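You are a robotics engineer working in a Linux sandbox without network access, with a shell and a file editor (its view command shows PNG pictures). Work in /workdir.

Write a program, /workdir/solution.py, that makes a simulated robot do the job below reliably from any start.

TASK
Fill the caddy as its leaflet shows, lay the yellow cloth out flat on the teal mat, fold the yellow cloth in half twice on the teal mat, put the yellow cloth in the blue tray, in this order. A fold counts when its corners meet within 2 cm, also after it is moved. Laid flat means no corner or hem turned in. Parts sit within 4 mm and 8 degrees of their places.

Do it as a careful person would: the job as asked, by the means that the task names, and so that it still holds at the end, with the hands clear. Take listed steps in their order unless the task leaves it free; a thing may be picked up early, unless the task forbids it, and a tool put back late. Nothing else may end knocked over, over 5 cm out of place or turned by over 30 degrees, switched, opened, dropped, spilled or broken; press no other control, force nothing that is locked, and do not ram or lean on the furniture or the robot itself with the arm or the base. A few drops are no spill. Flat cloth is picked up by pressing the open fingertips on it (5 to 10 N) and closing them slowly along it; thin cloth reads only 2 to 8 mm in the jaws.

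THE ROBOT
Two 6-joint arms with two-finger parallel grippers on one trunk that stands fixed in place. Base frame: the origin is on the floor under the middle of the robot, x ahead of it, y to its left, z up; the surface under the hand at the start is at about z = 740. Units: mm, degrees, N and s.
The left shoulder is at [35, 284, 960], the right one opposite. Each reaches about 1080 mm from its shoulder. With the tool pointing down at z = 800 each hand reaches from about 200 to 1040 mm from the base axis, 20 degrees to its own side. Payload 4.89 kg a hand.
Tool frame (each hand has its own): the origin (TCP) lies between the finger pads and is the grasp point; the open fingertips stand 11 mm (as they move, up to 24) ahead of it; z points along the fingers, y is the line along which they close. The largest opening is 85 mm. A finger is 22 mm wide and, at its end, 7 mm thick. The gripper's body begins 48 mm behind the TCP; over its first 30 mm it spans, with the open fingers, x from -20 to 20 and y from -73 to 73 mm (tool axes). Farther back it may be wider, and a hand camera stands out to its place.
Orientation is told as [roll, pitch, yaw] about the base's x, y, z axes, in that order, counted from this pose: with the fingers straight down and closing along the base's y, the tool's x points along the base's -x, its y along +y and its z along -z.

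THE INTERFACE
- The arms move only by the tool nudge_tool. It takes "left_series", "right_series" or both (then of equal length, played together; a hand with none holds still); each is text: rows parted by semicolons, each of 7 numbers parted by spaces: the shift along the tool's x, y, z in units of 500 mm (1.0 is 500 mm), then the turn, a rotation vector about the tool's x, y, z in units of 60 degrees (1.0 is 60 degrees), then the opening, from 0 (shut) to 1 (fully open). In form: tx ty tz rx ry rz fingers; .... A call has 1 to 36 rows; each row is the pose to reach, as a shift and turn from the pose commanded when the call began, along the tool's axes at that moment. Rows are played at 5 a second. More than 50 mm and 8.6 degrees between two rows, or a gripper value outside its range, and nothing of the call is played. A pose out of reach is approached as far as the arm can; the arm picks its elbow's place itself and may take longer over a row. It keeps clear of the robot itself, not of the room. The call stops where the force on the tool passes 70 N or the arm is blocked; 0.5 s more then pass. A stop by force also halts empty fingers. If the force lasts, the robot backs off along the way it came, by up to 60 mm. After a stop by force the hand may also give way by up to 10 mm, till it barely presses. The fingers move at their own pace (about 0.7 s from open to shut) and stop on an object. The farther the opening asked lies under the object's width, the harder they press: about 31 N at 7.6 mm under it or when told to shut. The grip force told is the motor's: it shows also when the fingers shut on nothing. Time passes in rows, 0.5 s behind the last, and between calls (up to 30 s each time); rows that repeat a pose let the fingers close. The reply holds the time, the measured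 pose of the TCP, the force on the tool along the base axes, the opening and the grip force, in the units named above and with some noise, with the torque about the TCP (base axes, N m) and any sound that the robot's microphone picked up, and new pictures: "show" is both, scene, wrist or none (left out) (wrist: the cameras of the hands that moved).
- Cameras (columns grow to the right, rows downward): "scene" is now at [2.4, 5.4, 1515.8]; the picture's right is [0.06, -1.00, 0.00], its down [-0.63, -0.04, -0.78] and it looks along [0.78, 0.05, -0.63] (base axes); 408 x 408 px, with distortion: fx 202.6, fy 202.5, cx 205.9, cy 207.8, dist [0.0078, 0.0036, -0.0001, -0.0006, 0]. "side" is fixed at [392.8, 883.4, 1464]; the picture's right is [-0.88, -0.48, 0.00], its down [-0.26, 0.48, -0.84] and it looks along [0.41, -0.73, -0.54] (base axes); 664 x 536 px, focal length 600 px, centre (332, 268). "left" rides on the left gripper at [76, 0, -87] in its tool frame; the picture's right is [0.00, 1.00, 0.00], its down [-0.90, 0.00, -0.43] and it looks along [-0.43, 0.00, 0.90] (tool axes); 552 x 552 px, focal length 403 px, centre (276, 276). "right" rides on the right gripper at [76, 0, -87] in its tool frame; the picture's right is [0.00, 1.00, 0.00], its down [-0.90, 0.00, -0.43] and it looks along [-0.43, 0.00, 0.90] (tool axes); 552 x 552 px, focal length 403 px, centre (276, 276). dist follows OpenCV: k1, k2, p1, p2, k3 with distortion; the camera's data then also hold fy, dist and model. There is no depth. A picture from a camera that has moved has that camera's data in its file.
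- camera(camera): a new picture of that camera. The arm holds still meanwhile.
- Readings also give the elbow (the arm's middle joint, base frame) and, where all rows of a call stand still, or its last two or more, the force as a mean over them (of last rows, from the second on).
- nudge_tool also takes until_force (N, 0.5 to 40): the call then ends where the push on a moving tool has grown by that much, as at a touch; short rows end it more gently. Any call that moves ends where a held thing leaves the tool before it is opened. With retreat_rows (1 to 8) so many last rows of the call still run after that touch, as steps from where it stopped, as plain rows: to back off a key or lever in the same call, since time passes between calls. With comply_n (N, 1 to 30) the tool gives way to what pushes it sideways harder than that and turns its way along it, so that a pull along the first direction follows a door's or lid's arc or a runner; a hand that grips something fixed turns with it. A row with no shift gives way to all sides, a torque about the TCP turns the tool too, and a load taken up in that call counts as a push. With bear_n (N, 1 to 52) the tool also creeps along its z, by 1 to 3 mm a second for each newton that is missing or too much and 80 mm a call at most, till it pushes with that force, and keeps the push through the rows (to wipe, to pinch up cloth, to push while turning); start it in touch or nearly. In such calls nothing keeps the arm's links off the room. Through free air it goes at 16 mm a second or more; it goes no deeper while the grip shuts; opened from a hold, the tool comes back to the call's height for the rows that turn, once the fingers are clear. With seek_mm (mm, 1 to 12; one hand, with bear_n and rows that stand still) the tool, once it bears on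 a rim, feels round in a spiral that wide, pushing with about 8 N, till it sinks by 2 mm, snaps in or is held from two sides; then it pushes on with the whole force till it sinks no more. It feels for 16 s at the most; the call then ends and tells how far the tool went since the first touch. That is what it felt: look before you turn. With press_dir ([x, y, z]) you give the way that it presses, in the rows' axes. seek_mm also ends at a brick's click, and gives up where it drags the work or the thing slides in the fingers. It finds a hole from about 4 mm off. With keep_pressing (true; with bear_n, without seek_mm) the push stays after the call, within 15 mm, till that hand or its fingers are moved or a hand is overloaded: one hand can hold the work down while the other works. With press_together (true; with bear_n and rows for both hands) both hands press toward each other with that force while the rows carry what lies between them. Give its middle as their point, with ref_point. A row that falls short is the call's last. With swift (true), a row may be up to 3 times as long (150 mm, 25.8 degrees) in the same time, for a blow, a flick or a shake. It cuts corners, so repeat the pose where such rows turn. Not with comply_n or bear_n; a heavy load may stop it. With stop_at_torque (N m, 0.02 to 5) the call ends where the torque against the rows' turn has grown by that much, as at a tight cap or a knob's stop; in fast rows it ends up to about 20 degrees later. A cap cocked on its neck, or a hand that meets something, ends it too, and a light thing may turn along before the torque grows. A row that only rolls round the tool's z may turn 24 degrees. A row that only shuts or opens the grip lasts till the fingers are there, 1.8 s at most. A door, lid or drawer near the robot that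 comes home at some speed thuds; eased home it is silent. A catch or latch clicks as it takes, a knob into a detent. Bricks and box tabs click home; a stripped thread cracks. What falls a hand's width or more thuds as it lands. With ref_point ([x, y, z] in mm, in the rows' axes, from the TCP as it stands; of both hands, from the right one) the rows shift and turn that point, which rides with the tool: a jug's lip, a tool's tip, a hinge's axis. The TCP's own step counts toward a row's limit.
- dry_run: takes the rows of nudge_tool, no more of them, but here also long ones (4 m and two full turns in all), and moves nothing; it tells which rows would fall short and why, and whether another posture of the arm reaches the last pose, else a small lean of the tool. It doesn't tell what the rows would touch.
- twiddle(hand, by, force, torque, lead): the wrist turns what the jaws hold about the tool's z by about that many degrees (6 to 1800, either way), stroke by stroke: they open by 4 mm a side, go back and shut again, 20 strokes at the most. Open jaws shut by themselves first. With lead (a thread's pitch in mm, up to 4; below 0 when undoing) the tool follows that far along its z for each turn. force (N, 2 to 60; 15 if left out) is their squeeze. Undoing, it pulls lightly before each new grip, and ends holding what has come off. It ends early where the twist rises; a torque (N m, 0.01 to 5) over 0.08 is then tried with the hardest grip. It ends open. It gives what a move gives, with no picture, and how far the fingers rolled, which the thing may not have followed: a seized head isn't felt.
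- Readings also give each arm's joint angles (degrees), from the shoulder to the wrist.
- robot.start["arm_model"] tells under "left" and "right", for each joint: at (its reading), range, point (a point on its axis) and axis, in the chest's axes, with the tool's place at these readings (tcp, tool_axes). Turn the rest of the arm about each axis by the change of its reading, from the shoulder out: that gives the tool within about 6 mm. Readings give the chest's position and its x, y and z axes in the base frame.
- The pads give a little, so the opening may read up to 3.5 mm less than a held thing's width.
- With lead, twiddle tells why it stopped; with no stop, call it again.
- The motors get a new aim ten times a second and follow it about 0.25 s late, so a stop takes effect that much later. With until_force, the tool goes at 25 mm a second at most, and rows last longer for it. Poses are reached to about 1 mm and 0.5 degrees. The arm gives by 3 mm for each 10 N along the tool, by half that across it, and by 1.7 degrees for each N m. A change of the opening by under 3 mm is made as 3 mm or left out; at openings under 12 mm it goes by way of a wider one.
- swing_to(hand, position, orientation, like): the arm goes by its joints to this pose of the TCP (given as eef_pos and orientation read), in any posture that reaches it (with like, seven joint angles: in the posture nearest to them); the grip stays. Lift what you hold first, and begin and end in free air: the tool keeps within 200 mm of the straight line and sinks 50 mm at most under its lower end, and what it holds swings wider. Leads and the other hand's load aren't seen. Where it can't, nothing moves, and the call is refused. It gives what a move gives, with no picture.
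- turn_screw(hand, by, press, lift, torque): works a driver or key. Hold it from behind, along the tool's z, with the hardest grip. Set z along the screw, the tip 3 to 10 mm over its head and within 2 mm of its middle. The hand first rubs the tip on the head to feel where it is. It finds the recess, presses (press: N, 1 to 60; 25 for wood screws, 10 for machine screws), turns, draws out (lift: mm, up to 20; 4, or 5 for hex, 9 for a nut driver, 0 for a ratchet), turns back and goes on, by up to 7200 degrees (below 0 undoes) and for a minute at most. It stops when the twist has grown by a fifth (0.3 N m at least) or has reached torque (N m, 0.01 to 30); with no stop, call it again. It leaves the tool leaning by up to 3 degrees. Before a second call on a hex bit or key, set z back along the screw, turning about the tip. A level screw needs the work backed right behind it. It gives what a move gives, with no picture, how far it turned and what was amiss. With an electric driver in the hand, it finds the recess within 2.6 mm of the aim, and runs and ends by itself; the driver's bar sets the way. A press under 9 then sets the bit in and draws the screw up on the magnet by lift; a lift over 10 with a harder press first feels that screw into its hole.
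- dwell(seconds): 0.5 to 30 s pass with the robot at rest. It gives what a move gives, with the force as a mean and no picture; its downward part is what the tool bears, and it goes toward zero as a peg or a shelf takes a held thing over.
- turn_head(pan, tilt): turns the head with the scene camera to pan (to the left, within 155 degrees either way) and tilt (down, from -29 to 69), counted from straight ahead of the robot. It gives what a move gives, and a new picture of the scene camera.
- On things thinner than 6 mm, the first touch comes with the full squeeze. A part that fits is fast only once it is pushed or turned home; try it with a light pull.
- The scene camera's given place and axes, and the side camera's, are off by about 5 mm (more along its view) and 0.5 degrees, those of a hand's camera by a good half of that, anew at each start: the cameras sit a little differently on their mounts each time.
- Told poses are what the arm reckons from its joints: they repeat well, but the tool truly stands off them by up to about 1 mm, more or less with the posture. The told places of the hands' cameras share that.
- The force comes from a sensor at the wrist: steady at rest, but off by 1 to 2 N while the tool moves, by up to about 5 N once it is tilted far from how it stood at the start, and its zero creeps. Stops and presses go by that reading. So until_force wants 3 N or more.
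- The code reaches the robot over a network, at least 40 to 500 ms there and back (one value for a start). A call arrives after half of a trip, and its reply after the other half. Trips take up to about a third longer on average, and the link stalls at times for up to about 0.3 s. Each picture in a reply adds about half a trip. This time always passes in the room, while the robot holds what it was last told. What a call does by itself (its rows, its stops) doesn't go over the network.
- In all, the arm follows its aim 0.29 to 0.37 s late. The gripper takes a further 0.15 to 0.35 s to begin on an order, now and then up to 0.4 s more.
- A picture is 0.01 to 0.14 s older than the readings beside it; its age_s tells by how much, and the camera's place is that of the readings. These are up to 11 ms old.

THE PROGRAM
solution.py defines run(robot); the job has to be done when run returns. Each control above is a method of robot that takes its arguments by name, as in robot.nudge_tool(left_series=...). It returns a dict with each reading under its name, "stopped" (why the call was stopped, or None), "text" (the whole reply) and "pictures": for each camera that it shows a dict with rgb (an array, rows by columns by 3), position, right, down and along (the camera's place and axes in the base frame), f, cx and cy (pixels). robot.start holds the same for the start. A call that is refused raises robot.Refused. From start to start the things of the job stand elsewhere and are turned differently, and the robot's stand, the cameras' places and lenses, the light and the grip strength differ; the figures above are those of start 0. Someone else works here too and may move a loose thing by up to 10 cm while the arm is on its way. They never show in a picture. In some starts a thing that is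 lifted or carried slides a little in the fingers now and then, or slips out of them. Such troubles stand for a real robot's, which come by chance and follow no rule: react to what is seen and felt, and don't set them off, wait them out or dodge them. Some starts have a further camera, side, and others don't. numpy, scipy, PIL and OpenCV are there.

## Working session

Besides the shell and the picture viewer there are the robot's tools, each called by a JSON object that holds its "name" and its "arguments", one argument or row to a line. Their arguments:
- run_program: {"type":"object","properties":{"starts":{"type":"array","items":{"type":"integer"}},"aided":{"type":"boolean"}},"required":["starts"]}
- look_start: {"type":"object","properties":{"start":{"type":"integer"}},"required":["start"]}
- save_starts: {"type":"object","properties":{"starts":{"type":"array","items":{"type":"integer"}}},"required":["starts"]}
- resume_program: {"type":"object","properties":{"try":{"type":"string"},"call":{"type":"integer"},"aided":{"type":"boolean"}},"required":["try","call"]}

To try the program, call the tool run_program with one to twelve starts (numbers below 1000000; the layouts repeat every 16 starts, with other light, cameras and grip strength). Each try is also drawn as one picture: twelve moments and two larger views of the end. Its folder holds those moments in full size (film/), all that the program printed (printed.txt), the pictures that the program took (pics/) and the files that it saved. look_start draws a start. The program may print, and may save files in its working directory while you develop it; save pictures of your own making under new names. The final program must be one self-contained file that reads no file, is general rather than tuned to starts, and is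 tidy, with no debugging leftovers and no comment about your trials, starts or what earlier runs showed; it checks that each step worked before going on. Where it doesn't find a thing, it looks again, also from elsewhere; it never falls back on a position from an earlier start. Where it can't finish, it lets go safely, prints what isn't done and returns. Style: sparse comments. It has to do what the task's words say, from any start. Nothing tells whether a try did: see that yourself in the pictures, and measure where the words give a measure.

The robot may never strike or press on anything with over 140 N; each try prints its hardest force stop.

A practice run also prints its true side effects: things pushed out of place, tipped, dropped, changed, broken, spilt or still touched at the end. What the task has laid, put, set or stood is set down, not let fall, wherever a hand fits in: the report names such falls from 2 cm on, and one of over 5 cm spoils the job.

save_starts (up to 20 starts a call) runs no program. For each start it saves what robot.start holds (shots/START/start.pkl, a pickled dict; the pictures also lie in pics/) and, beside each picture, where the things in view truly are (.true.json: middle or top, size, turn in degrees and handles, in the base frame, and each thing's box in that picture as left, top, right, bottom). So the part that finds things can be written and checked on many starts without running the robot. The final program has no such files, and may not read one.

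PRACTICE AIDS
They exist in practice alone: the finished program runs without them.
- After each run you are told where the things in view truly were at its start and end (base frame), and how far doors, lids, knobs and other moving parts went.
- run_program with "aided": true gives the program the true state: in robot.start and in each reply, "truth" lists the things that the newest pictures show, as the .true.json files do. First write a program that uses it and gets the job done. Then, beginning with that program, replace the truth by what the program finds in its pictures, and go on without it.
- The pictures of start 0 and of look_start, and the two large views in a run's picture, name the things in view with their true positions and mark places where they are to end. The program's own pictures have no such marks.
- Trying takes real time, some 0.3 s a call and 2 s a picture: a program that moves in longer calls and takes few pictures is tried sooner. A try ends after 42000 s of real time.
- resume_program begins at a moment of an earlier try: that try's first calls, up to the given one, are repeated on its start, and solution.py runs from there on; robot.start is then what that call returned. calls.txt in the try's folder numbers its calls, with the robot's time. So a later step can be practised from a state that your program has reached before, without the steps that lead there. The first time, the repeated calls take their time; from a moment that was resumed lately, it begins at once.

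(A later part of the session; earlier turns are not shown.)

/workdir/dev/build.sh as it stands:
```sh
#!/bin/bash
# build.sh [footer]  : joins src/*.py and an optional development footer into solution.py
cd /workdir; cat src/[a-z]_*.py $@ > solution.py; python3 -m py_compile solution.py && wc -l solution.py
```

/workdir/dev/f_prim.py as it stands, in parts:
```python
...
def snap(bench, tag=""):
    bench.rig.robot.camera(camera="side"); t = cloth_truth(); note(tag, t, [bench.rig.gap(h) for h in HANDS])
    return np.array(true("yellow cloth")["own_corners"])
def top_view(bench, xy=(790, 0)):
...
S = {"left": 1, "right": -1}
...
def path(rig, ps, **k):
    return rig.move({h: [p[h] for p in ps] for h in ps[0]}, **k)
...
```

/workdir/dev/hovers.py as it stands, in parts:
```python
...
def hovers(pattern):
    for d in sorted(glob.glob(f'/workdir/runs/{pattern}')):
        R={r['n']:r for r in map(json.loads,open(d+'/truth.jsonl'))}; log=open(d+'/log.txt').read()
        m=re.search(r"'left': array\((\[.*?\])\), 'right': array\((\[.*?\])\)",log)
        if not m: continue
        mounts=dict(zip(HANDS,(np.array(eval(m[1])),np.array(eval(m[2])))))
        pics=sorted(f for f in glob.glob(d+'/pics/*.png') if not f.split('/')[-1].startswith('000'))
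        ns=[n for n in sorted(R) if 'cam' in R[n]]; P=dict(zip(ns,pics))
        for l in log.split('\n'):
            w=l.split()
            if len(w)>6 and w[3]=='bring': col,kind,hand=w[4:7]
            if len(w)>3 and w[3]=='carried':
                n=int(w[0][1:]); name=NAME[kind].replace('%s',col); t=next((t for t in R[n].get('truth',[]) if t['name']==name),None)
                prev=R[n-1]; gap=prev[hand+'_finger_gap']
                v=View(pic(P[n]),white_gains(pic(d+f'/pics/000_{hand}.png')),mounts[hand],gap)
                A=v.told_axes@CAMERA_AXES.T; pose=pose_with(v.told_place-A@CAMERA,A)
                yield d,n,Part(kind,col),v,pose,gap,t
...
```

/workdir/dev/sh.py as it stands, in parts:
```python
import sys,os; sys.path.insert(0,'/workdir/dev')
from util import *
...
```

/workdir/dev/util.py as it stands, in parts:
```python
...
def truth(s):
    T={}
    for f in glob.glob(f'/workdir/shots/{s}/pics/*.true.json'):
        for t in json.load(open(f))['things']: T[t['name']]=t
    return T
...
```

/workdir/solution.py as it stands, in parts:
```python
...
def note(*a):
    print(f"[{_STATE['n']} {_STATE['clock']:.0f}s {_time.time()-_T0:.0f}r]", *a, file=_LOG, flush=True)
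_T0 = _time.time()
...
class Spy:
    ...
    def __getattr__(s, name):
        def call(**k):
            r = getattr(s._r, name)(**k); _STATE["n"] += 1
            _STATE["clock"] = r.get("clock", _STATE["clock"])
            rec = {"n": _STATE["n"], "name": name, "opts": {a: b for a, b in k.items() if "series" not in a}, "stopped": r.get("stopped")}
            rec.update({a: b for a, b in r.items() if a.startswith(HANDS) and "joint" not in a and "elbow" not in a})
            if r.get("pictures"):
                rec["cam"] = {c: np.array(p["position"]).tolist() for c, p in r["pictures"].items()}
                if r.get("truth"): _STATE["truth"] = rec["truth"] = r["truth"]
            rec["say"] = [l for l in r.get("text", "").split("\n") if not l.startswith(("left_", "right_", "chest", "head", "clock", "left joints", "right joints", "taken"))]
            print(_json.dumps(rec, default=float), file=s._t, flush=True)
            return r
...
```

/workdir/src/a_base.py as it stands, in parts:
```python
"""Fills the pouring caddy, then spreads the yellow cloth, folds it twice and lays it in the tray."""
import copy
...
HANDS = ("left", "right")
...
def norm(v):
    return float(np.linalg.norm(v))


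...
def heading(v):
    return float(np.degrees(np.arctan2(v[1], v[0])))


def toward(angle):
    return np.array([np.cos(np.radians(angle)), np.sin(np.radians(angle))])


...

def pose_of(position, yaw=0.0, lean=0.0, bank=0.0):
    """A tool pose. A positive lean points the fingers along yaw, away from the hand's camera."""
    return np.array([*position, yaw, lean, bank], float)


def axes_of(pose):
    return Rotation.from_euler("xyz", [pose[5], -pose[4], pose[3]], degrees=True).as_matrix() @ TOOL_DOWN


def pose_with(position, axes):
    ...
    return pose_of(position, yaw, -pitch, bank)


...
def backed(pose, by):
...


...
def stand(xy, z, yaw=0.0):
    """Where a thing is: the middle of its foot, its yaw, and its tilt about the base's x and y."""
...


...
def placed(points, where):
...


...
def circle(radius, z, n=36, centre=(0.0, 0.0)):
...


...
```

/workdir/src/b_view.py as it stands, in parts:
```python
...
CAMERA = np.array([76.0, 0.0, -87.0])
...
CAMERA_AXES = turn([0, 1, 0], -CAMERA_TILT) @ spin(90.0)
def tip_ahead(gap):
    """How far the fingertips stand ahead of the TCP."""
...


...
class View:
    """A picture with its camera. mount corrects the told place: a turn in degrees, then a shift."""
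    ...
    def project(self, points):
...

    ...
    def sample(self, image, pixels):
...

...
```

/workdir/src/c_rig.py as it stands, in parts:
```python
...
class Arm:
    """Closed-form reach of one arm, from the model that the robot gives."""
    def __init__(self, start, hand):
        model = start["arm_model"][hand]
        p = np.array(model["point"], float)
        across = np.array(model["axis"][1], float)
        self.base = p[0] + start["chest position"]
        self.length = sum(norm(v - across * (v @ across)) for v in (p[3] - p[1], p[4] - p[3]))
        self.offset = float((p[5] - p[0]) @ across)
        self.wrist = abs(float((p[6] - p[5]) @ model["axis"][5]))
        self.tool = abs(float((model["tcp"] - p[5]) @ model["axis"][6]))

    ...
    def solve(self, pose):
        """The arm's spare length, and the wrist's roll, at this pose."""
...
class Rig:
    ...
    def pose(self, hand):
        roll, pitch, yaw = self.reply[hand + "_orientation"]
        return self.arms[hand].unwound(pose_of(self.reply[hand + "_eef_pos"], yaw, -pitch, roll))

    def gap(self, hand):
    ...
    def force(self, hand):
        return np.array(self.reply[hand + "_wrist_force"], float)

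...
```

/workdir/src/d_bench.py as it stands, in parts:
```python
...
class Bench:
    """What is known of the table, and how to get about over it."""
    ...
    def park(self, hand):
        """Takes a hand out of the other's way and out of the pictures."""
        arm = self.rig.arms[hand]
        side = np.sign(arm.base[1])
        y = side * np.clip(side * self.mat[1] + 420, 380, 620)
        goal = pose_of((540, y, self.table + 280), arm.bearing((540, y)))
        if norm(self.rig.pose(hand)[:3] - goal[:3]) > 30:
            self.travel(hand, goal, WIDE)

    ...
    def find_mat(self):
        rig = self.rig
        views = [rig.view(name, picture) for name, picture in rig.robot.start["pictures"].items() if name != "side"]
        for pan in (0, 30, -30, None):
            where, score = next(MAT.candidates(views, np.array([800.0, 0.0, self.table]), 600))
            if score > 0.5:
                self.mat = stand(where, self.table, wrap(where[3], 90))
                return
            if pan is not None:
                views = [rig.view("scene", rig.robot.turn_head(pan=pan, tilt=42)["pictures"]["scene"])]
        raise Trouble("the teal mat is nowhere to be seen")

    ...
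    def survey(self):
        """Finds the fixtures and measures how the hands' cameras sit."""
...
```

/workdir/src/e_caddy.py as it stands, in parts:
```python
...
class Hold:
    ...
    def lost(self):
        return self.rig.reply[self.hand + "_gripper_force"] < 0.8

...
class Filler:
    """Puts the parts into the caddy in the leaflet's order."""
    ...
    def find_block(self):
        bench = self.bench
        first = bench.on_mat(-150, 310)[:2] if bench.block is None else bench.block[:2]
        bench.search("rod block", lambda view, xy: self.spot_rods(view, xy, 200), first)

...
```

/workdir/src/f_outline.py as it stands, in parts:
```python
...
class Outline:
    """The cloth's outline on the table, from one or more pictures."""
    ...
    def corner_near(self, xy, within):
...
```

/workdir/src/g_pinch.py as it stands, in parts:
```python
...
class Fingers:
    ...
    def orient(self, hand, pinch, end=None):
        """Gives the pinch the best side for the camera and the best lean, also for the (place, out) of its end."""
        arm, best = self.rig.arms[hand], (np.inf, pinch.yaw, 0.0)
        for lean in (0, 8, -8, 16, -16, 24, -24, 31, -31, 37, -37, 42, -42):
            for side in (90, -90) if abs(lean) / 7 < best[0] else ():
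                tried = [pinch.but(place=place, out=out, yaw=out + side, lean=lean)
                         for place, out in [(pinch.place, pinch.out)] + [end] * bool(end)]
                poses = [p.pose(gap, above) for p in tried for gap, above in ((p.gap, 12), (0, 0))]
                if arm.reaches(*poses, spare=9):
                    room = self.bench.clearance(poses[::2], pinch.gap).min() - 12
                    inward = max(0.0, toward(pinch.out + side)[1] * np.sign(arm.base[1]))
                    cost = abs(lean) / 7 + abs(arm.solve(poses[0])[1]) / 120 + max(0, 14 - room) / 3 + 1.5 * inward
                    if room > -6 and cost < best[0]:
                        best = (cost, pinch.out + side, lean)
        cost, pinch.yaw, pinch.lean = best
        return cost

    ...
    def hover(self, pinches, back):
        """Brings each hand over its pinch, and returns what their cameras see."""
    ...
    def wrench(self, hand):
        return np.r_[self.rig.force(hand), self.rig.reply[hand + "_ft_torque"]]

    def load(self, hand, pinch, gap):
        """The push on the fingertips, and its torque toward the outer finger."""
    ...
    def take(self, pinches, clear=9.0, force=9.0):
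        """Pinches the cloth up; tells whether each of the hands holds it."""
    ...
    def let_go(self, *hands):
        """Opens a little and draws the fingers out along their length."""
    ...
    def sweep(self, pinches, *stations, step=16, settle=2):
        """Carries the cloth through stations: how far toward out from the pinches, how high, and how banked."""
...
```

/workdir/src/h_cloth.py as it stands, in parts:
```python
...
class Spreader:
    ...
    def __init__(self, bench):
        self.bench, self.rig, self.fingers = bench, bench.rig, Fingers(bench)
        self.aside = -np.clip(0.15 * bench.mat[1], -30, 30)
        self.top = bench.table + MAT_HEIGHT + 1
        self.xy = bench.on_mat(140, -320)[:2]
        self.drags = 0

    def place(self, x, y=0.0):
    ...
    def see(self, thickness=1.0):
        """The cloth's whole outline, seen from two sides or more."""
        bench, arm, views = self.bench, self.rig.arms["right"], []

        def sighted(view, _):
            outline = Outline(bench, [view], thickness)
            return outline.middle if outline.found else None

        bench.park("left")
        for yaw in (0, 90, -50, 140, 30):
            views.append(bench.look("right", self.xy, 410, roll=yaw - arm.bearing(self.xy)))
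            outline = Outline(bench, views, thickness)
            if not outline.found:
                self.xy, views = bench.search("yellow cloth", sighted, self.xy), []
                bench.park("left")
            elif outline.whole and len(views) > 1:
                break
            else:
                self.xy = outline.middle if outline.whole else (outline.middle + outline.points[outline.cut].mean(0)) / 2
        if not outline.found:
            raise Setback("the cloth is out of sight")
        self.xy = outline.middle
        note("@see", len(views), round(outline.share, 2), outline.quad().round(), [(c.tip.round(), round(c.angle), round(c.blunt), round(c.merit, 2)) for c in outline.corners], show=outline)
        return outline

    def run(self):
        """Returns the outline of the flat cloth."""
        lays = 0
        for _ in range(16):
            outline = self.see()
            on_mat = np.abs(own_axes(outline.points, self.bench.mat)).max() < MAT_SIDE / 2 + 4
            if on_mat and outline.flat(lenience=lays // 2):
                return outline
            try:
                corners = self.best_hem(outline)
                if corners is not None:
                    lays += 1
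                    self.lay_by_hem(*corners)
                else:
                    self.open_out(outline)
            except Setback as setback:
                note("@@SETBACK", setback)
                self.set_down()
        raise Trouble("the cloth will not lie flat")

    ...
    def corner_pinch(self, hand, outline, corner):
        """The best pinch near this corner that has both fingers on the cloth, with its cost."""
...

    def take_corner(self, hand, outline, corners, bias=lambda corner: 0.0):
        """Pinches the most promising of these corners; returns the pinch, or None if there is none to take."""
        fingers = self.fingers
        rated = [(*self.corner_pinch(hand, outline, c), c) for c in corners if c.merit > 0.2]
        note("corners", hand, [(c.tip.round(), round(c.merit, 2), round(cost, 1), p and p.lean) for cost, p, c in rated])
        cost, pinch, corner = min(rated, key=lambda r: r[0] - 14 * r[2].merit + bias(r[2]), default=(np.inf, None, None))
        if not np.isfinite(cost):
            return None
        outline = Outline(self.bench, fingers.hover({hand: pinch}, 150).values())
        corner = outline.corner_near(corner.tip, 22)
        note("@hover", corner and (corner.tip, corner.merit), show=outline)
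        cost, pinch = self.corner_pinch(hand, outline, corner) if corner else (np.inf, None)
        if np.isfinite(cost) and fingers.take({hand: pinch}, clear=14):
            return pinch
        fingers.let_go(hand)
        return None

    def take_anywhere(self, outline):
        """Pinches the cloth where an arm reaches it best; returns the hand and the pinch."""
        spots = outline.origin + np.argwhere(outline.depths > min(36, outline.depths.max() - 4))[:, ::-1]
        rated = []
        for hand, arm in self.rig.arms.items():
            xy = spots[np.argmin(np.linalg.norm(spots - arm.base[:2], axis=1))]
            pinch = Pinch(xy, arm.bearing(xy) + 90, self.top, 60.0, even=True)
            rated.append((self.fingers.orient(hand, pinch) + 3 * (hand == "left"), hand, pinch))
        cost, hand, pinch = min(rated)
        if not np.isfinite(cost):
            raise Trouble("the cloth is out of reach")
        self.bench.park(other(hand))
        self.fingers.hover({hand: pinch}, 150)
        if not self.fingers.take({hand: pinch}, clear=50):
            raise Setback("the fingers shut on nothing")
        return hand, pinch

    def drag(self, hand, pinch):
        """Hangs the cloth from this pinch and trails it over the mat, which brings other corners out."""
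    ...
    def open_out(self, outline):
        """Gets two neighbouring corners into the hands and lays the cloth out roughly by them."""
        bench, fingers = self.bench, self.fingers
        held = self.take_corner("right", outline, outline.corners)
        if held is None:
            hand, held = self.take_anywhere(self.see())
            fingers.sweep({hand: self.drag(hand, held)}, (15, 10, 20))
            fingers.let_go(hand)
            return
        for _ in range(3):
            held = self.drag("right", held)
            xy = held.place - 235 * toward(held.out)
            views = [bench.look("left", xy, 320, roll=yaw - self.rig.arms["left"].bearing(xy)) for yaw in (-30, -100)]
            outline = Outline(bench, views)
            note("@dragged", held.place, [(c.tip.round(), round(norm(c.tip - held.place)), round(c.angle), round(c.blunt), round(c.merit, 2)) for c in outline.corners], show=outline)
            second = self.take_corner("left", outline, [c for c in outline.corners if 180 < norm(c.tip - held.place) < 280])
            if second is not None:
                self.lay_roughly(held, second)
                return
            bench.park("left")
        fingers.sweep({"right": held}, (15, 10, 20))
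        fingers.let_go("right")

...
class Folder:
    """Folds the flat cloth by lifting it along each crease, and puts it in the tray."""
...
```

```bash
cd /workdir && cat > dev/sub.py <<'E'
def sub(f,a,b):
    f='/workdir/src/'+f if '/' not in f else f
    s=open(f).read(); assert s.count(a)==1,(f,a,s.count(a)); open(f,'w').write(s.replace(a,b))
def between(f,a,b,new):
    f='/workdir/src/'+f if '/' not in f else f
    s=open(f).read(); assert s.count(a)==1,(f,a,s.count(a)); i=s.index(a); j=s.index(b,i+1) if b else len(s); open(f,'w').write(s[:i]+new+s[j:])
E
PYTHONPATH=dev python3 - <<'E'
from sub import *
sub('g_pinch.py','((p.gap, 12), (0, 0))]','((p.gap, 0), (0, 12))]')
sub('g_pinch.py','pinch.gap).min() - 12','pinch.gap).min()')
sub('g_pinch.py','max(0, 14 - room) / 3','max(0, 24 - room) / 3')
sub('g_pinch.py','room > -6 and','room > 6 and')
between('h_cloth.py','    def take_corner(','    def take_anywhere','''    def best_corner(self, hand, outline, corners):
        """The most promising of these corners with its pinch, or None if this hand can take none."""
        rated = [(*self.corner_pinch(hand, outline, corner), corner) for corner in corners if corner.merit > 0.2]
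        note("corners", hand, [(c.tip.round(), round(c.merit, 2), round(cost, 1), p and p.lean) for cost, p, c in rated])
        cost, pinch, corner = min(rated, key=lambda r: r[0] - 14 * r[2].merit, default=(np.inf, None, None))
        return (corner, pinch) if np.isfinite(cost) else None

    def take_corner(self, hand, corner, pinch):
        """Looks at the corner from close by and takes it; returns the pinch, or None if that fails."""
        outline = Outline(self.bench, self.fingers.hover({hand: pinch}, 150).values())
        corner = outline.corner_near(corner.tip, 22)
        note("@hover", corner and (corner.tip, corner.merit), show=outline)
        cost, pinch = self.corner_pinch(hand, outline, corner) if corner else (np.inf, None)
        if not np.isfinite(cost):
            return None
        if self.fingers.take({hand: pinch}, clear=14):
            return pinch
        self.fingers.let_go(hand)
        return None

''')
between('h_cloth.py','        held = self.take_corner("right"','        for _ in range(3):','''        first = self.best_corner("right", outline, outline.corners)
        if first is None or self.misses > 1:
            self.misses = 0
            hand, held = self.take_anywhere(outline)
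            fingers.sweep({hand: self.drag(hand, held)}, (15, 10, 20))
            fingers.let_go(hand)
            return
        held = self.take_corner("right", *first)
        self.misses = 0 if held else self.misses + 1
        if held is None:
            return
''')
between('h_cloth.py','            second = self.take_corner("left"','                self.lay_roughly','''            second = self.best_corner("left", outline, [c for c in outline.corners if 180 < norm(c.tip - held.place) < 280])
            second = second and self.take_corner("left", *second)
            if second:
''')
sub('h_cloth.py','        self.drags = 0\n','        self.drags = self.misses = 0\n')
E
cat > dev/f_common.py <<'E'

# ---- development only
import json as _json, traceback as _tb, time as _time, pickle as _pk, re as _re
_LOG = open("log.txt", "w")
_STATE = {"n": 0, "truth": None, "clock": 0, "robot": None, "side": False}
_T0 = _time.time()
np.set_printoptions(suppress=True, linewidth=400, precision=1)
def true(name):
    return next((t for t in _STATE["truth"] or [] if t["name"] == name), None)
def cloth_truth():
    t = true("yellow cloth")
    if not t: return "?"
    c = np.array(t["own_corners"]); d = lambda i, j: round(norm(c[i] - c[j]))
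    return f"T {c.astype(int).tolist()} o={t['lies_open']} d={d(0, 1)},{d(1, 2)},{d(2, 3)},{d(3, 0)},{d(0, 2)},{d(1, 3)}"
def note(*a, show=None):
    tag = str(a[0]); extra = ""
    if tag.startswith("@@") and _STATE["side"] and _STATE["aided"]:
        _STATE["robot"].camera(camera="side"); extra = cloth_truth()
    elif tag.startswith("@") and not tag.startswith("@@"): extra = cloth_truth()
    line = " ".join(map(str, a))
    line = _re.sub(r"np\.float\d+|array|np\.int\d+", "", line); line = _re.sub(r"(\d\.\d\d)\d+", r"\1", line); line = _re.sub(r"(\d)\.(?=[\] ,])", r"\1", line); line = _re.sub(r" +", " ", line).replace("([", "[").replace("])", "]").replace("[ ", "[")
    print(f"[{_STATE['n']} {_STATE['clock']:.0f}s {_time.time()-_T0:.0f}r]", line, "|", extra, file=_LOG, flush=True)
    if show is not None and show.found:
        m = show.middle; g = np.arange(-230, 230.)
        X, Y = np.meshgrid(m[0] - g, m[1] - g, indexing="ij")
        v = show._views[-1]; im = v.sample(v.rgb, v.project(np.dstack([X, Y, np.full(X.shape, 743.)]))).clip(0, 255).astype(np.uint8)
        px = lambda p: (int(m[1] - p[1] + 230), int(m[0] - p[0] + 230))
        for p, c in zip(show.points[::3], show.cut[::3]): cv2.circle(im, px(p), 0, (255, 0, 255) if c else (0, 0, 0))
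        for c in show.corners: cv2.circle(im, px(c.tip), 7, (255, 0, 0), 1); cv2.putText(im, f"{c.merit:.1f}", px(c.tip + (0, -9)), 0, .5, (255, 0, 0), 1)
        t = true("yellow cloth")
        for k, c in enumerate(t["own_corners"] if t else []): cv2.drawMarker(im, px(c), (0, 0, 255), cv2.MARKER_CROSS, 8); cv2.putText(im, str(k), px(np.array(c[:2]) + (0, 18)), 0, .5, (0, 0, 255), 1)
        cv2.imwrite(f"o_{_STATE['n']:04d}.jpg", im[..., ::-1], [cv2.IMWRITE_JPEG_QUALITY, 90])
_init = Outline.__init__
def _keep(self, bench, views, *a):
    self._views = list(views); _init(self, bench, self._views, *a)
Outline.__init__ = _keep
class Spy:
    def __init__(s, r):
        s._r = r; s.start = r.start; s.Refused = r.Refused; s._t = open("truth.jsonl", "w")
        _STATE.update(truth=r.start.get("truth"), robot=s, side="side" in r.start["pictures"], aided="truth" in r.start)
    def __getattr__(s, name):
        def call(**k):
            r = getattr(s._r, name)(**k); _STATE["n"] += 1
            _STATE["clock"] = r.get("clock", _STATE["clock"])
            rec = {"n": _STATE["n"], "name": name, "opts": {a: b for a, b in k.items() if "series" not in a}, "stopped": r.get("stopped")}
            rec.update({a: b for a, b in r.items() if a.startswith(HANDS) and "joint" not in a and "elbow" not in a})
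            if r.get("pictures"):
                rec["cam"] = {c: np.array(p["position"]).tolist() for c, p in r["pictures"].items()}
                if r.get("truth"): _STATE["truth"] = rec["truth"] = r["truth"]
            rec["say"] = [l for l in r.get("text", "").split("\n") if not l.startswith(("left_", "right_", "chest", "head", "clock", "left joints", "right joints", "taken"))]
            print(_json.dumps(rec, default=float), file=s._t, flush=True)
            return r
        return call
def save_state(bench):
    first = bench.rig.robot.start
    _pk.dump({"start": {k: first[k] for k in ("arm_model", "chest position")}, "gains": bench.rig.gains, "mounts": bench.rig.mounts, "side": _STATE["side"],
              **{k: getattr(bench, k) for k in ("table", "mat", "caddy", "block", "tray", "edge")}}, open("state.pkl", "wb"))
def resumed(robot, folder, gaps=None):
    """A bench as it stood after the caddy was filled in that run."""
    s = _pk.load(open(f"/workdir/runs/{folder}/state.pkl", "rb"))
    robot.start.setdefault("pictures", {})
    spy = Spy(robot); spy.start = {**robot.start, **s["start"], "pictures": {}}
    bench = Bench(spy); _STATE.update(side=s["side"], aided=True)
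    for k in ("table", "mat", "caddy", "block", "tray", "edge"): setattr(bench, k, s[k])
    bench.rig.gains, bench.rig.mounts = s["gains"], s["mounts"]
    for p in bench.parts:
        w = placed(p.seat, bench.caddy); p.where, p.seated = stand(w, w[2], bench.caddy[3]), True
    for h in HANDS:
        if bench.rig.gap(h) < 13: bench.rig.gaps[h] = 0.0
    save_state(bench)
    return bench
E
cat > dev/f_all.py <<'E'
def run(robot):
    try:
        bench = Bench(Spy(robot))
        views = bench.survey()
        note(bench.rig.mounts, bench.mat, bench.caddy, bench.tray, bench.edge)
        Filler(bench).run(views)
        save_state(bench); note("FILLED")
        Folder(bench).run()
        bench.park("right")
        note("DONE")
    except Exception:
        note(_tb.format_exc()); print(_tb.format_exc()[-200:])
E
dev/build.sh dev/f_common.py dev/f_all.py; cat runs/018_start5/calls.txt | sed -n 1,6p | cut -c1-200
```

```text
1932 solution.py
1 2.6 s nudge_tool
2 5.7 s nudge_tool
3 5.9 s camera
4 8.6 s nudge_tool
5 8.8 s camera
6 12.5 s nudge_tool
```

```bash
cd /workdir && cat > dev/mock.py <<'E'
import sys,pickle,time; sys.path.insert(0,'/workdir/dev')
from util import *
from scipy.spatial.transform import Rotation as Ro
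N=load(); globals().update(N); VERB=len(sys.argv)>2
N['note']=lambda *a,**k: VERB and print(*[str(x)[:150] for x in a]) if str(a[0]) not in('press','closed','stretch') else None
class Mock:
    def __init__(s,start):
        s.start=pickle.load(open(f'/workdir/shots/{start}/start.pkl','rb')); s.T=truth(start); s.y0=s.T['teal mat']['top'][1]
        s.P={h:pose_of(s.start[h+'_eef_pos']) for h in HANDS}; s.g={h:85. for h in HANDS}; s.n=0; s.arms={h:Arm(s.start,h) for h in HANDS}; s.t=0; s.worst=99
    def rep(s,stopped=None):
        r={'stopped':stopped,'text':''}
        for h in HANDS:
            p=s.P[h]; tip=backed(p,-tip_ahead(s.g[h]))[2]-11*abs(axes_of(p)[2,0])
            d=norm(s.P['left'][:3]-s.P['right'][:3])
            r.update({h+'_eef_pos':p[:3],h+'_orientation':[p[5],-p[4],p[3]],h+'_finger_gap':max(s.g[h],2.),h+'_wrist_force':[0,(1 if h=='right' else -1)*max(0,d-235)*.3*(s.g[h]==0),max(0,743-tip)/.3],h+'_ft_torque':[0,0,0],h+'_gripper_force':0})
        return r
    def nudge_tool(s,until_force=None,**k):
        s.n+=1
        for h in HANDS:
            if h+'_series' not in k: continue
            rows=np.array([list(map(float,r.split())) for r in k[h+'_series'].split(';')]); assert len(rows)<=36
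            p0=s.P[h]; A=axes_of(p0); last=p0; s.t+=len(rows)/5+.8
            for r in rows:
                p=pose_with(p0[:3]+A@r[:3]*500,A@Ro.from_rotvec(r[3:6]*60,degrees=True).as_matrix())
                assert norm(p[:3]-last[:3])<=50 and np.degrees(Ro.from_matrix(axes_of(p).T@axes_of(last)).magnitude())<=8.6,(p,last)
                sp,roll=s.arms[h].solve(p)
                if sp<0 or abs(roll)>170: print('  REACH',h,p.round(),round(sp),round(roll),[f.name for f in __import__('traceback').extract_stack()[-6:-2]])
                last=s.P[h]=p; s.g[h]=r[6]*85
                if until_force and s.rep()[h+'_wrist_force'][2]>3 and p[0]>585: return s.rep('force')
        return s.rep()
    def camera(s,camera):
        p=s.P[camera]; A=axes_of(p); C=A@CAMERA_AXES; pos=p[:3]+A@CAMERA
        pic=dict(rgb=np.full((552,552,3),200,np.uint8),position=pos,right=C[:,0],down=C[:,1],along=C[:,2],f=403.,cx=276.,cy=276.)
        v=View(pic); box=lambda c,a,b:np.array(c)+np.array([[-1,1],[-1,-1],[1,-1],[1,1]])*[a/2,b/2]
        for poly,z,col in ((box((820,s.y0),380,380),742,(30,130,130)),(box((730,s.y0-335),220,220),755,(40,80,170)),(s.cloth(),743,(210,180,50))):
            cv2.fillPoly(pic['rgb'],[(v.project(np.c_[poly,np.full(len(poly),z)])*16).astype(np.int32)],col,cv2.LINE_AA,4)
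        return {**s.rep(),'pictures':{camera:pic}}
def box(c,a,b): return np.array(c)+np.array([[-1,1],[-1,-1],[1,-1],[1,1]])*[a/2,b/2]
def one(start):
    m=Mock(start); b=Bench(m); T=m.T; y0=m.y0; b.rig.gains={h:np.ones(3) for h in HANDS}; b.rig.mounts={h:np.zeros(6) for h in HANDS}
    b.mat=stand(T["teal mat"]["top"],740); b.tray=stand((730,y0-335),740); b.edge=-239.
    b.caddy=stand(T["pouring caddy"]["centre"],740,T["pouring caddy"]["yaw"]); b.block=stand(T["rod block"]["centre"],740,T["rod block"]["yaw"])
    for p in b.parts: w=placed(p.seat,b.caddy); p.where=stand(w,w[2],b.caddy[3])
    c=np.array(T['yellow cloth']['own_corners'])[:,:2]; st={'c':np.array([c[3],c[3]+80*toward(heading(c[0]-c[3])-15),c[0],c[1],c[1]+(60,40),c[3]+(35,-90)])}; m.cloth=lambda:st['c']
    F=Folder(b); S=F.spreader; yc=y0+S.aside
    def after(o,name,fn):
        f=getattr(o,name)
        def g(*a,**k):
            r=f(*a,**k); st['c']=fn(r); print(' ',name,m.n,round(m.t),end=';'); return r
        setattr(o,name,g)
    after(S,'drag',lambda e:e.place+np.array([(0,0),(60,100),(95,215),(40,215),(0,320),(-50,200)]))
    far=[start%2]
    after(S,'lay_roughly',lambda e:box((790,yc),275,270) if not far[0] else np.vstack([[(700,yc+135),(650,yc+95)],box((790,yc),275,270)[1:]]))
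    after(S,'lay_by_hem',lambda e:box((790,yc),288,288))
    seq=iter([box((745,yc),146,290),box((725,y0-25-.3*max(y0,0)),148,148),box((730,y0-335),148,148)])
    f=F.folded
    def folded(*a): st['c']=next(seq); return f(*a)
    F.folded=folded
    look=b.look
    def lk(h,xy,d=330,**k):
        if d==300: st['c']=st['c']+(554-st['c'][:,0].min(),0)
        return look(h,xy,d,**k)
    b.look=lk
    sd=S.set_down
    def set_down(): import traceback; traceback.print_exc(limit=-2); raise SystemExit
    S.set_down=set_down
    t=time.time(); F.run(); b.park('right'); print('\nstart',start,y0,'ok',m.n,round(m.t),round(time.time()-t))
    m.g['right']=0; b.rig.reply=m.rep(); b.rig.gaps['right']=0; sd(); st['c']=box((960,y0-330),130,150); S.misses=5; S.open_out(S.see())
for s in sys.argv[1].split(','): one(int(s))
E
timeout 550 python3 dev/mock.py 0,11,12,5,9,1 2>&1 | cut -c1-220 | tail -60
```

```text
  drag 12 42;  lay_roughly 37 131;  lay_by_hem 63 241;
start 0 0.0 ok 114 426 5
  drag 134 488;  drag 12 43;  lay_roughly 33 119;  drag 45 162;  lay_roughly 66 238;  drag 78 279;  lay_roughly 99 355;  drag 111 395;  lay_roughly 132 471;  drag 144 514;  lay_roughly 165 589;  drag 177 632;  lay_roughl
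  File "/workdir/dev/mock.py", line 69, in <module>
    for s in sys.argv[1].split(','): one(int(s))
                                     ~~~^^^^^^^^
  File "/workdir/dev/mock.py", line 67, in one
    t=time.time(); F.run(); b.park('right'); print('\nstart',start,y0,'ok',m.n,round(m.t),round(time.time()-t))
                   ~~~~~^^
  File "/workdir/src/h_cloth.py", line 256, in run
    flat = self.spreader.run()
  File "/workdir/src/h_cloth.py", line 63, in run
    raise Trouble("the cloth will not lie flat")
Trouble: the cloth will not lie flat
```

```bash
cd /workdir && sed -i 's/far=\[start%2\]/far=[start in (1,5,9)]/' dev/mock.py && timeout 550 python3 dev/mock.py 11,12,5,9,1,3 2>&1 | cut -c1-220 | tail -60
```

```text
  drag 12 43;  lay_roughly 33 119;  lay_by_hem 59 228;
start 11 -200.0 ok 110 414 5
  drag 130 477;  drag 12 40;  lay_roughly 37 131;  lay_by_hem 63 242;
start 12 200.0 ok 114 428 4
  drag 134 490;  drag 12 41;  lay_roughly 37 130;  lay_by_hem 63 240;
start 5 100.0 ok 114 426 5
  drag 134 488;  drag 12 41;  lay_roughly 37 131;  lay_by_hem 63 241;
start 9 100.0 ok 114 427 5
  drag 134 489;  drag 12 41;  lay_roughly 37 130;  lay_by_hem 63 240;
start 1 100.0 ok 114 426 5
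  drag 134 488;  drag 12 41;  lay_roughly 37 131;  lay_by_hem 63 242;
start 3 150.0 ok 114 428 4
  drag 134 490;
```

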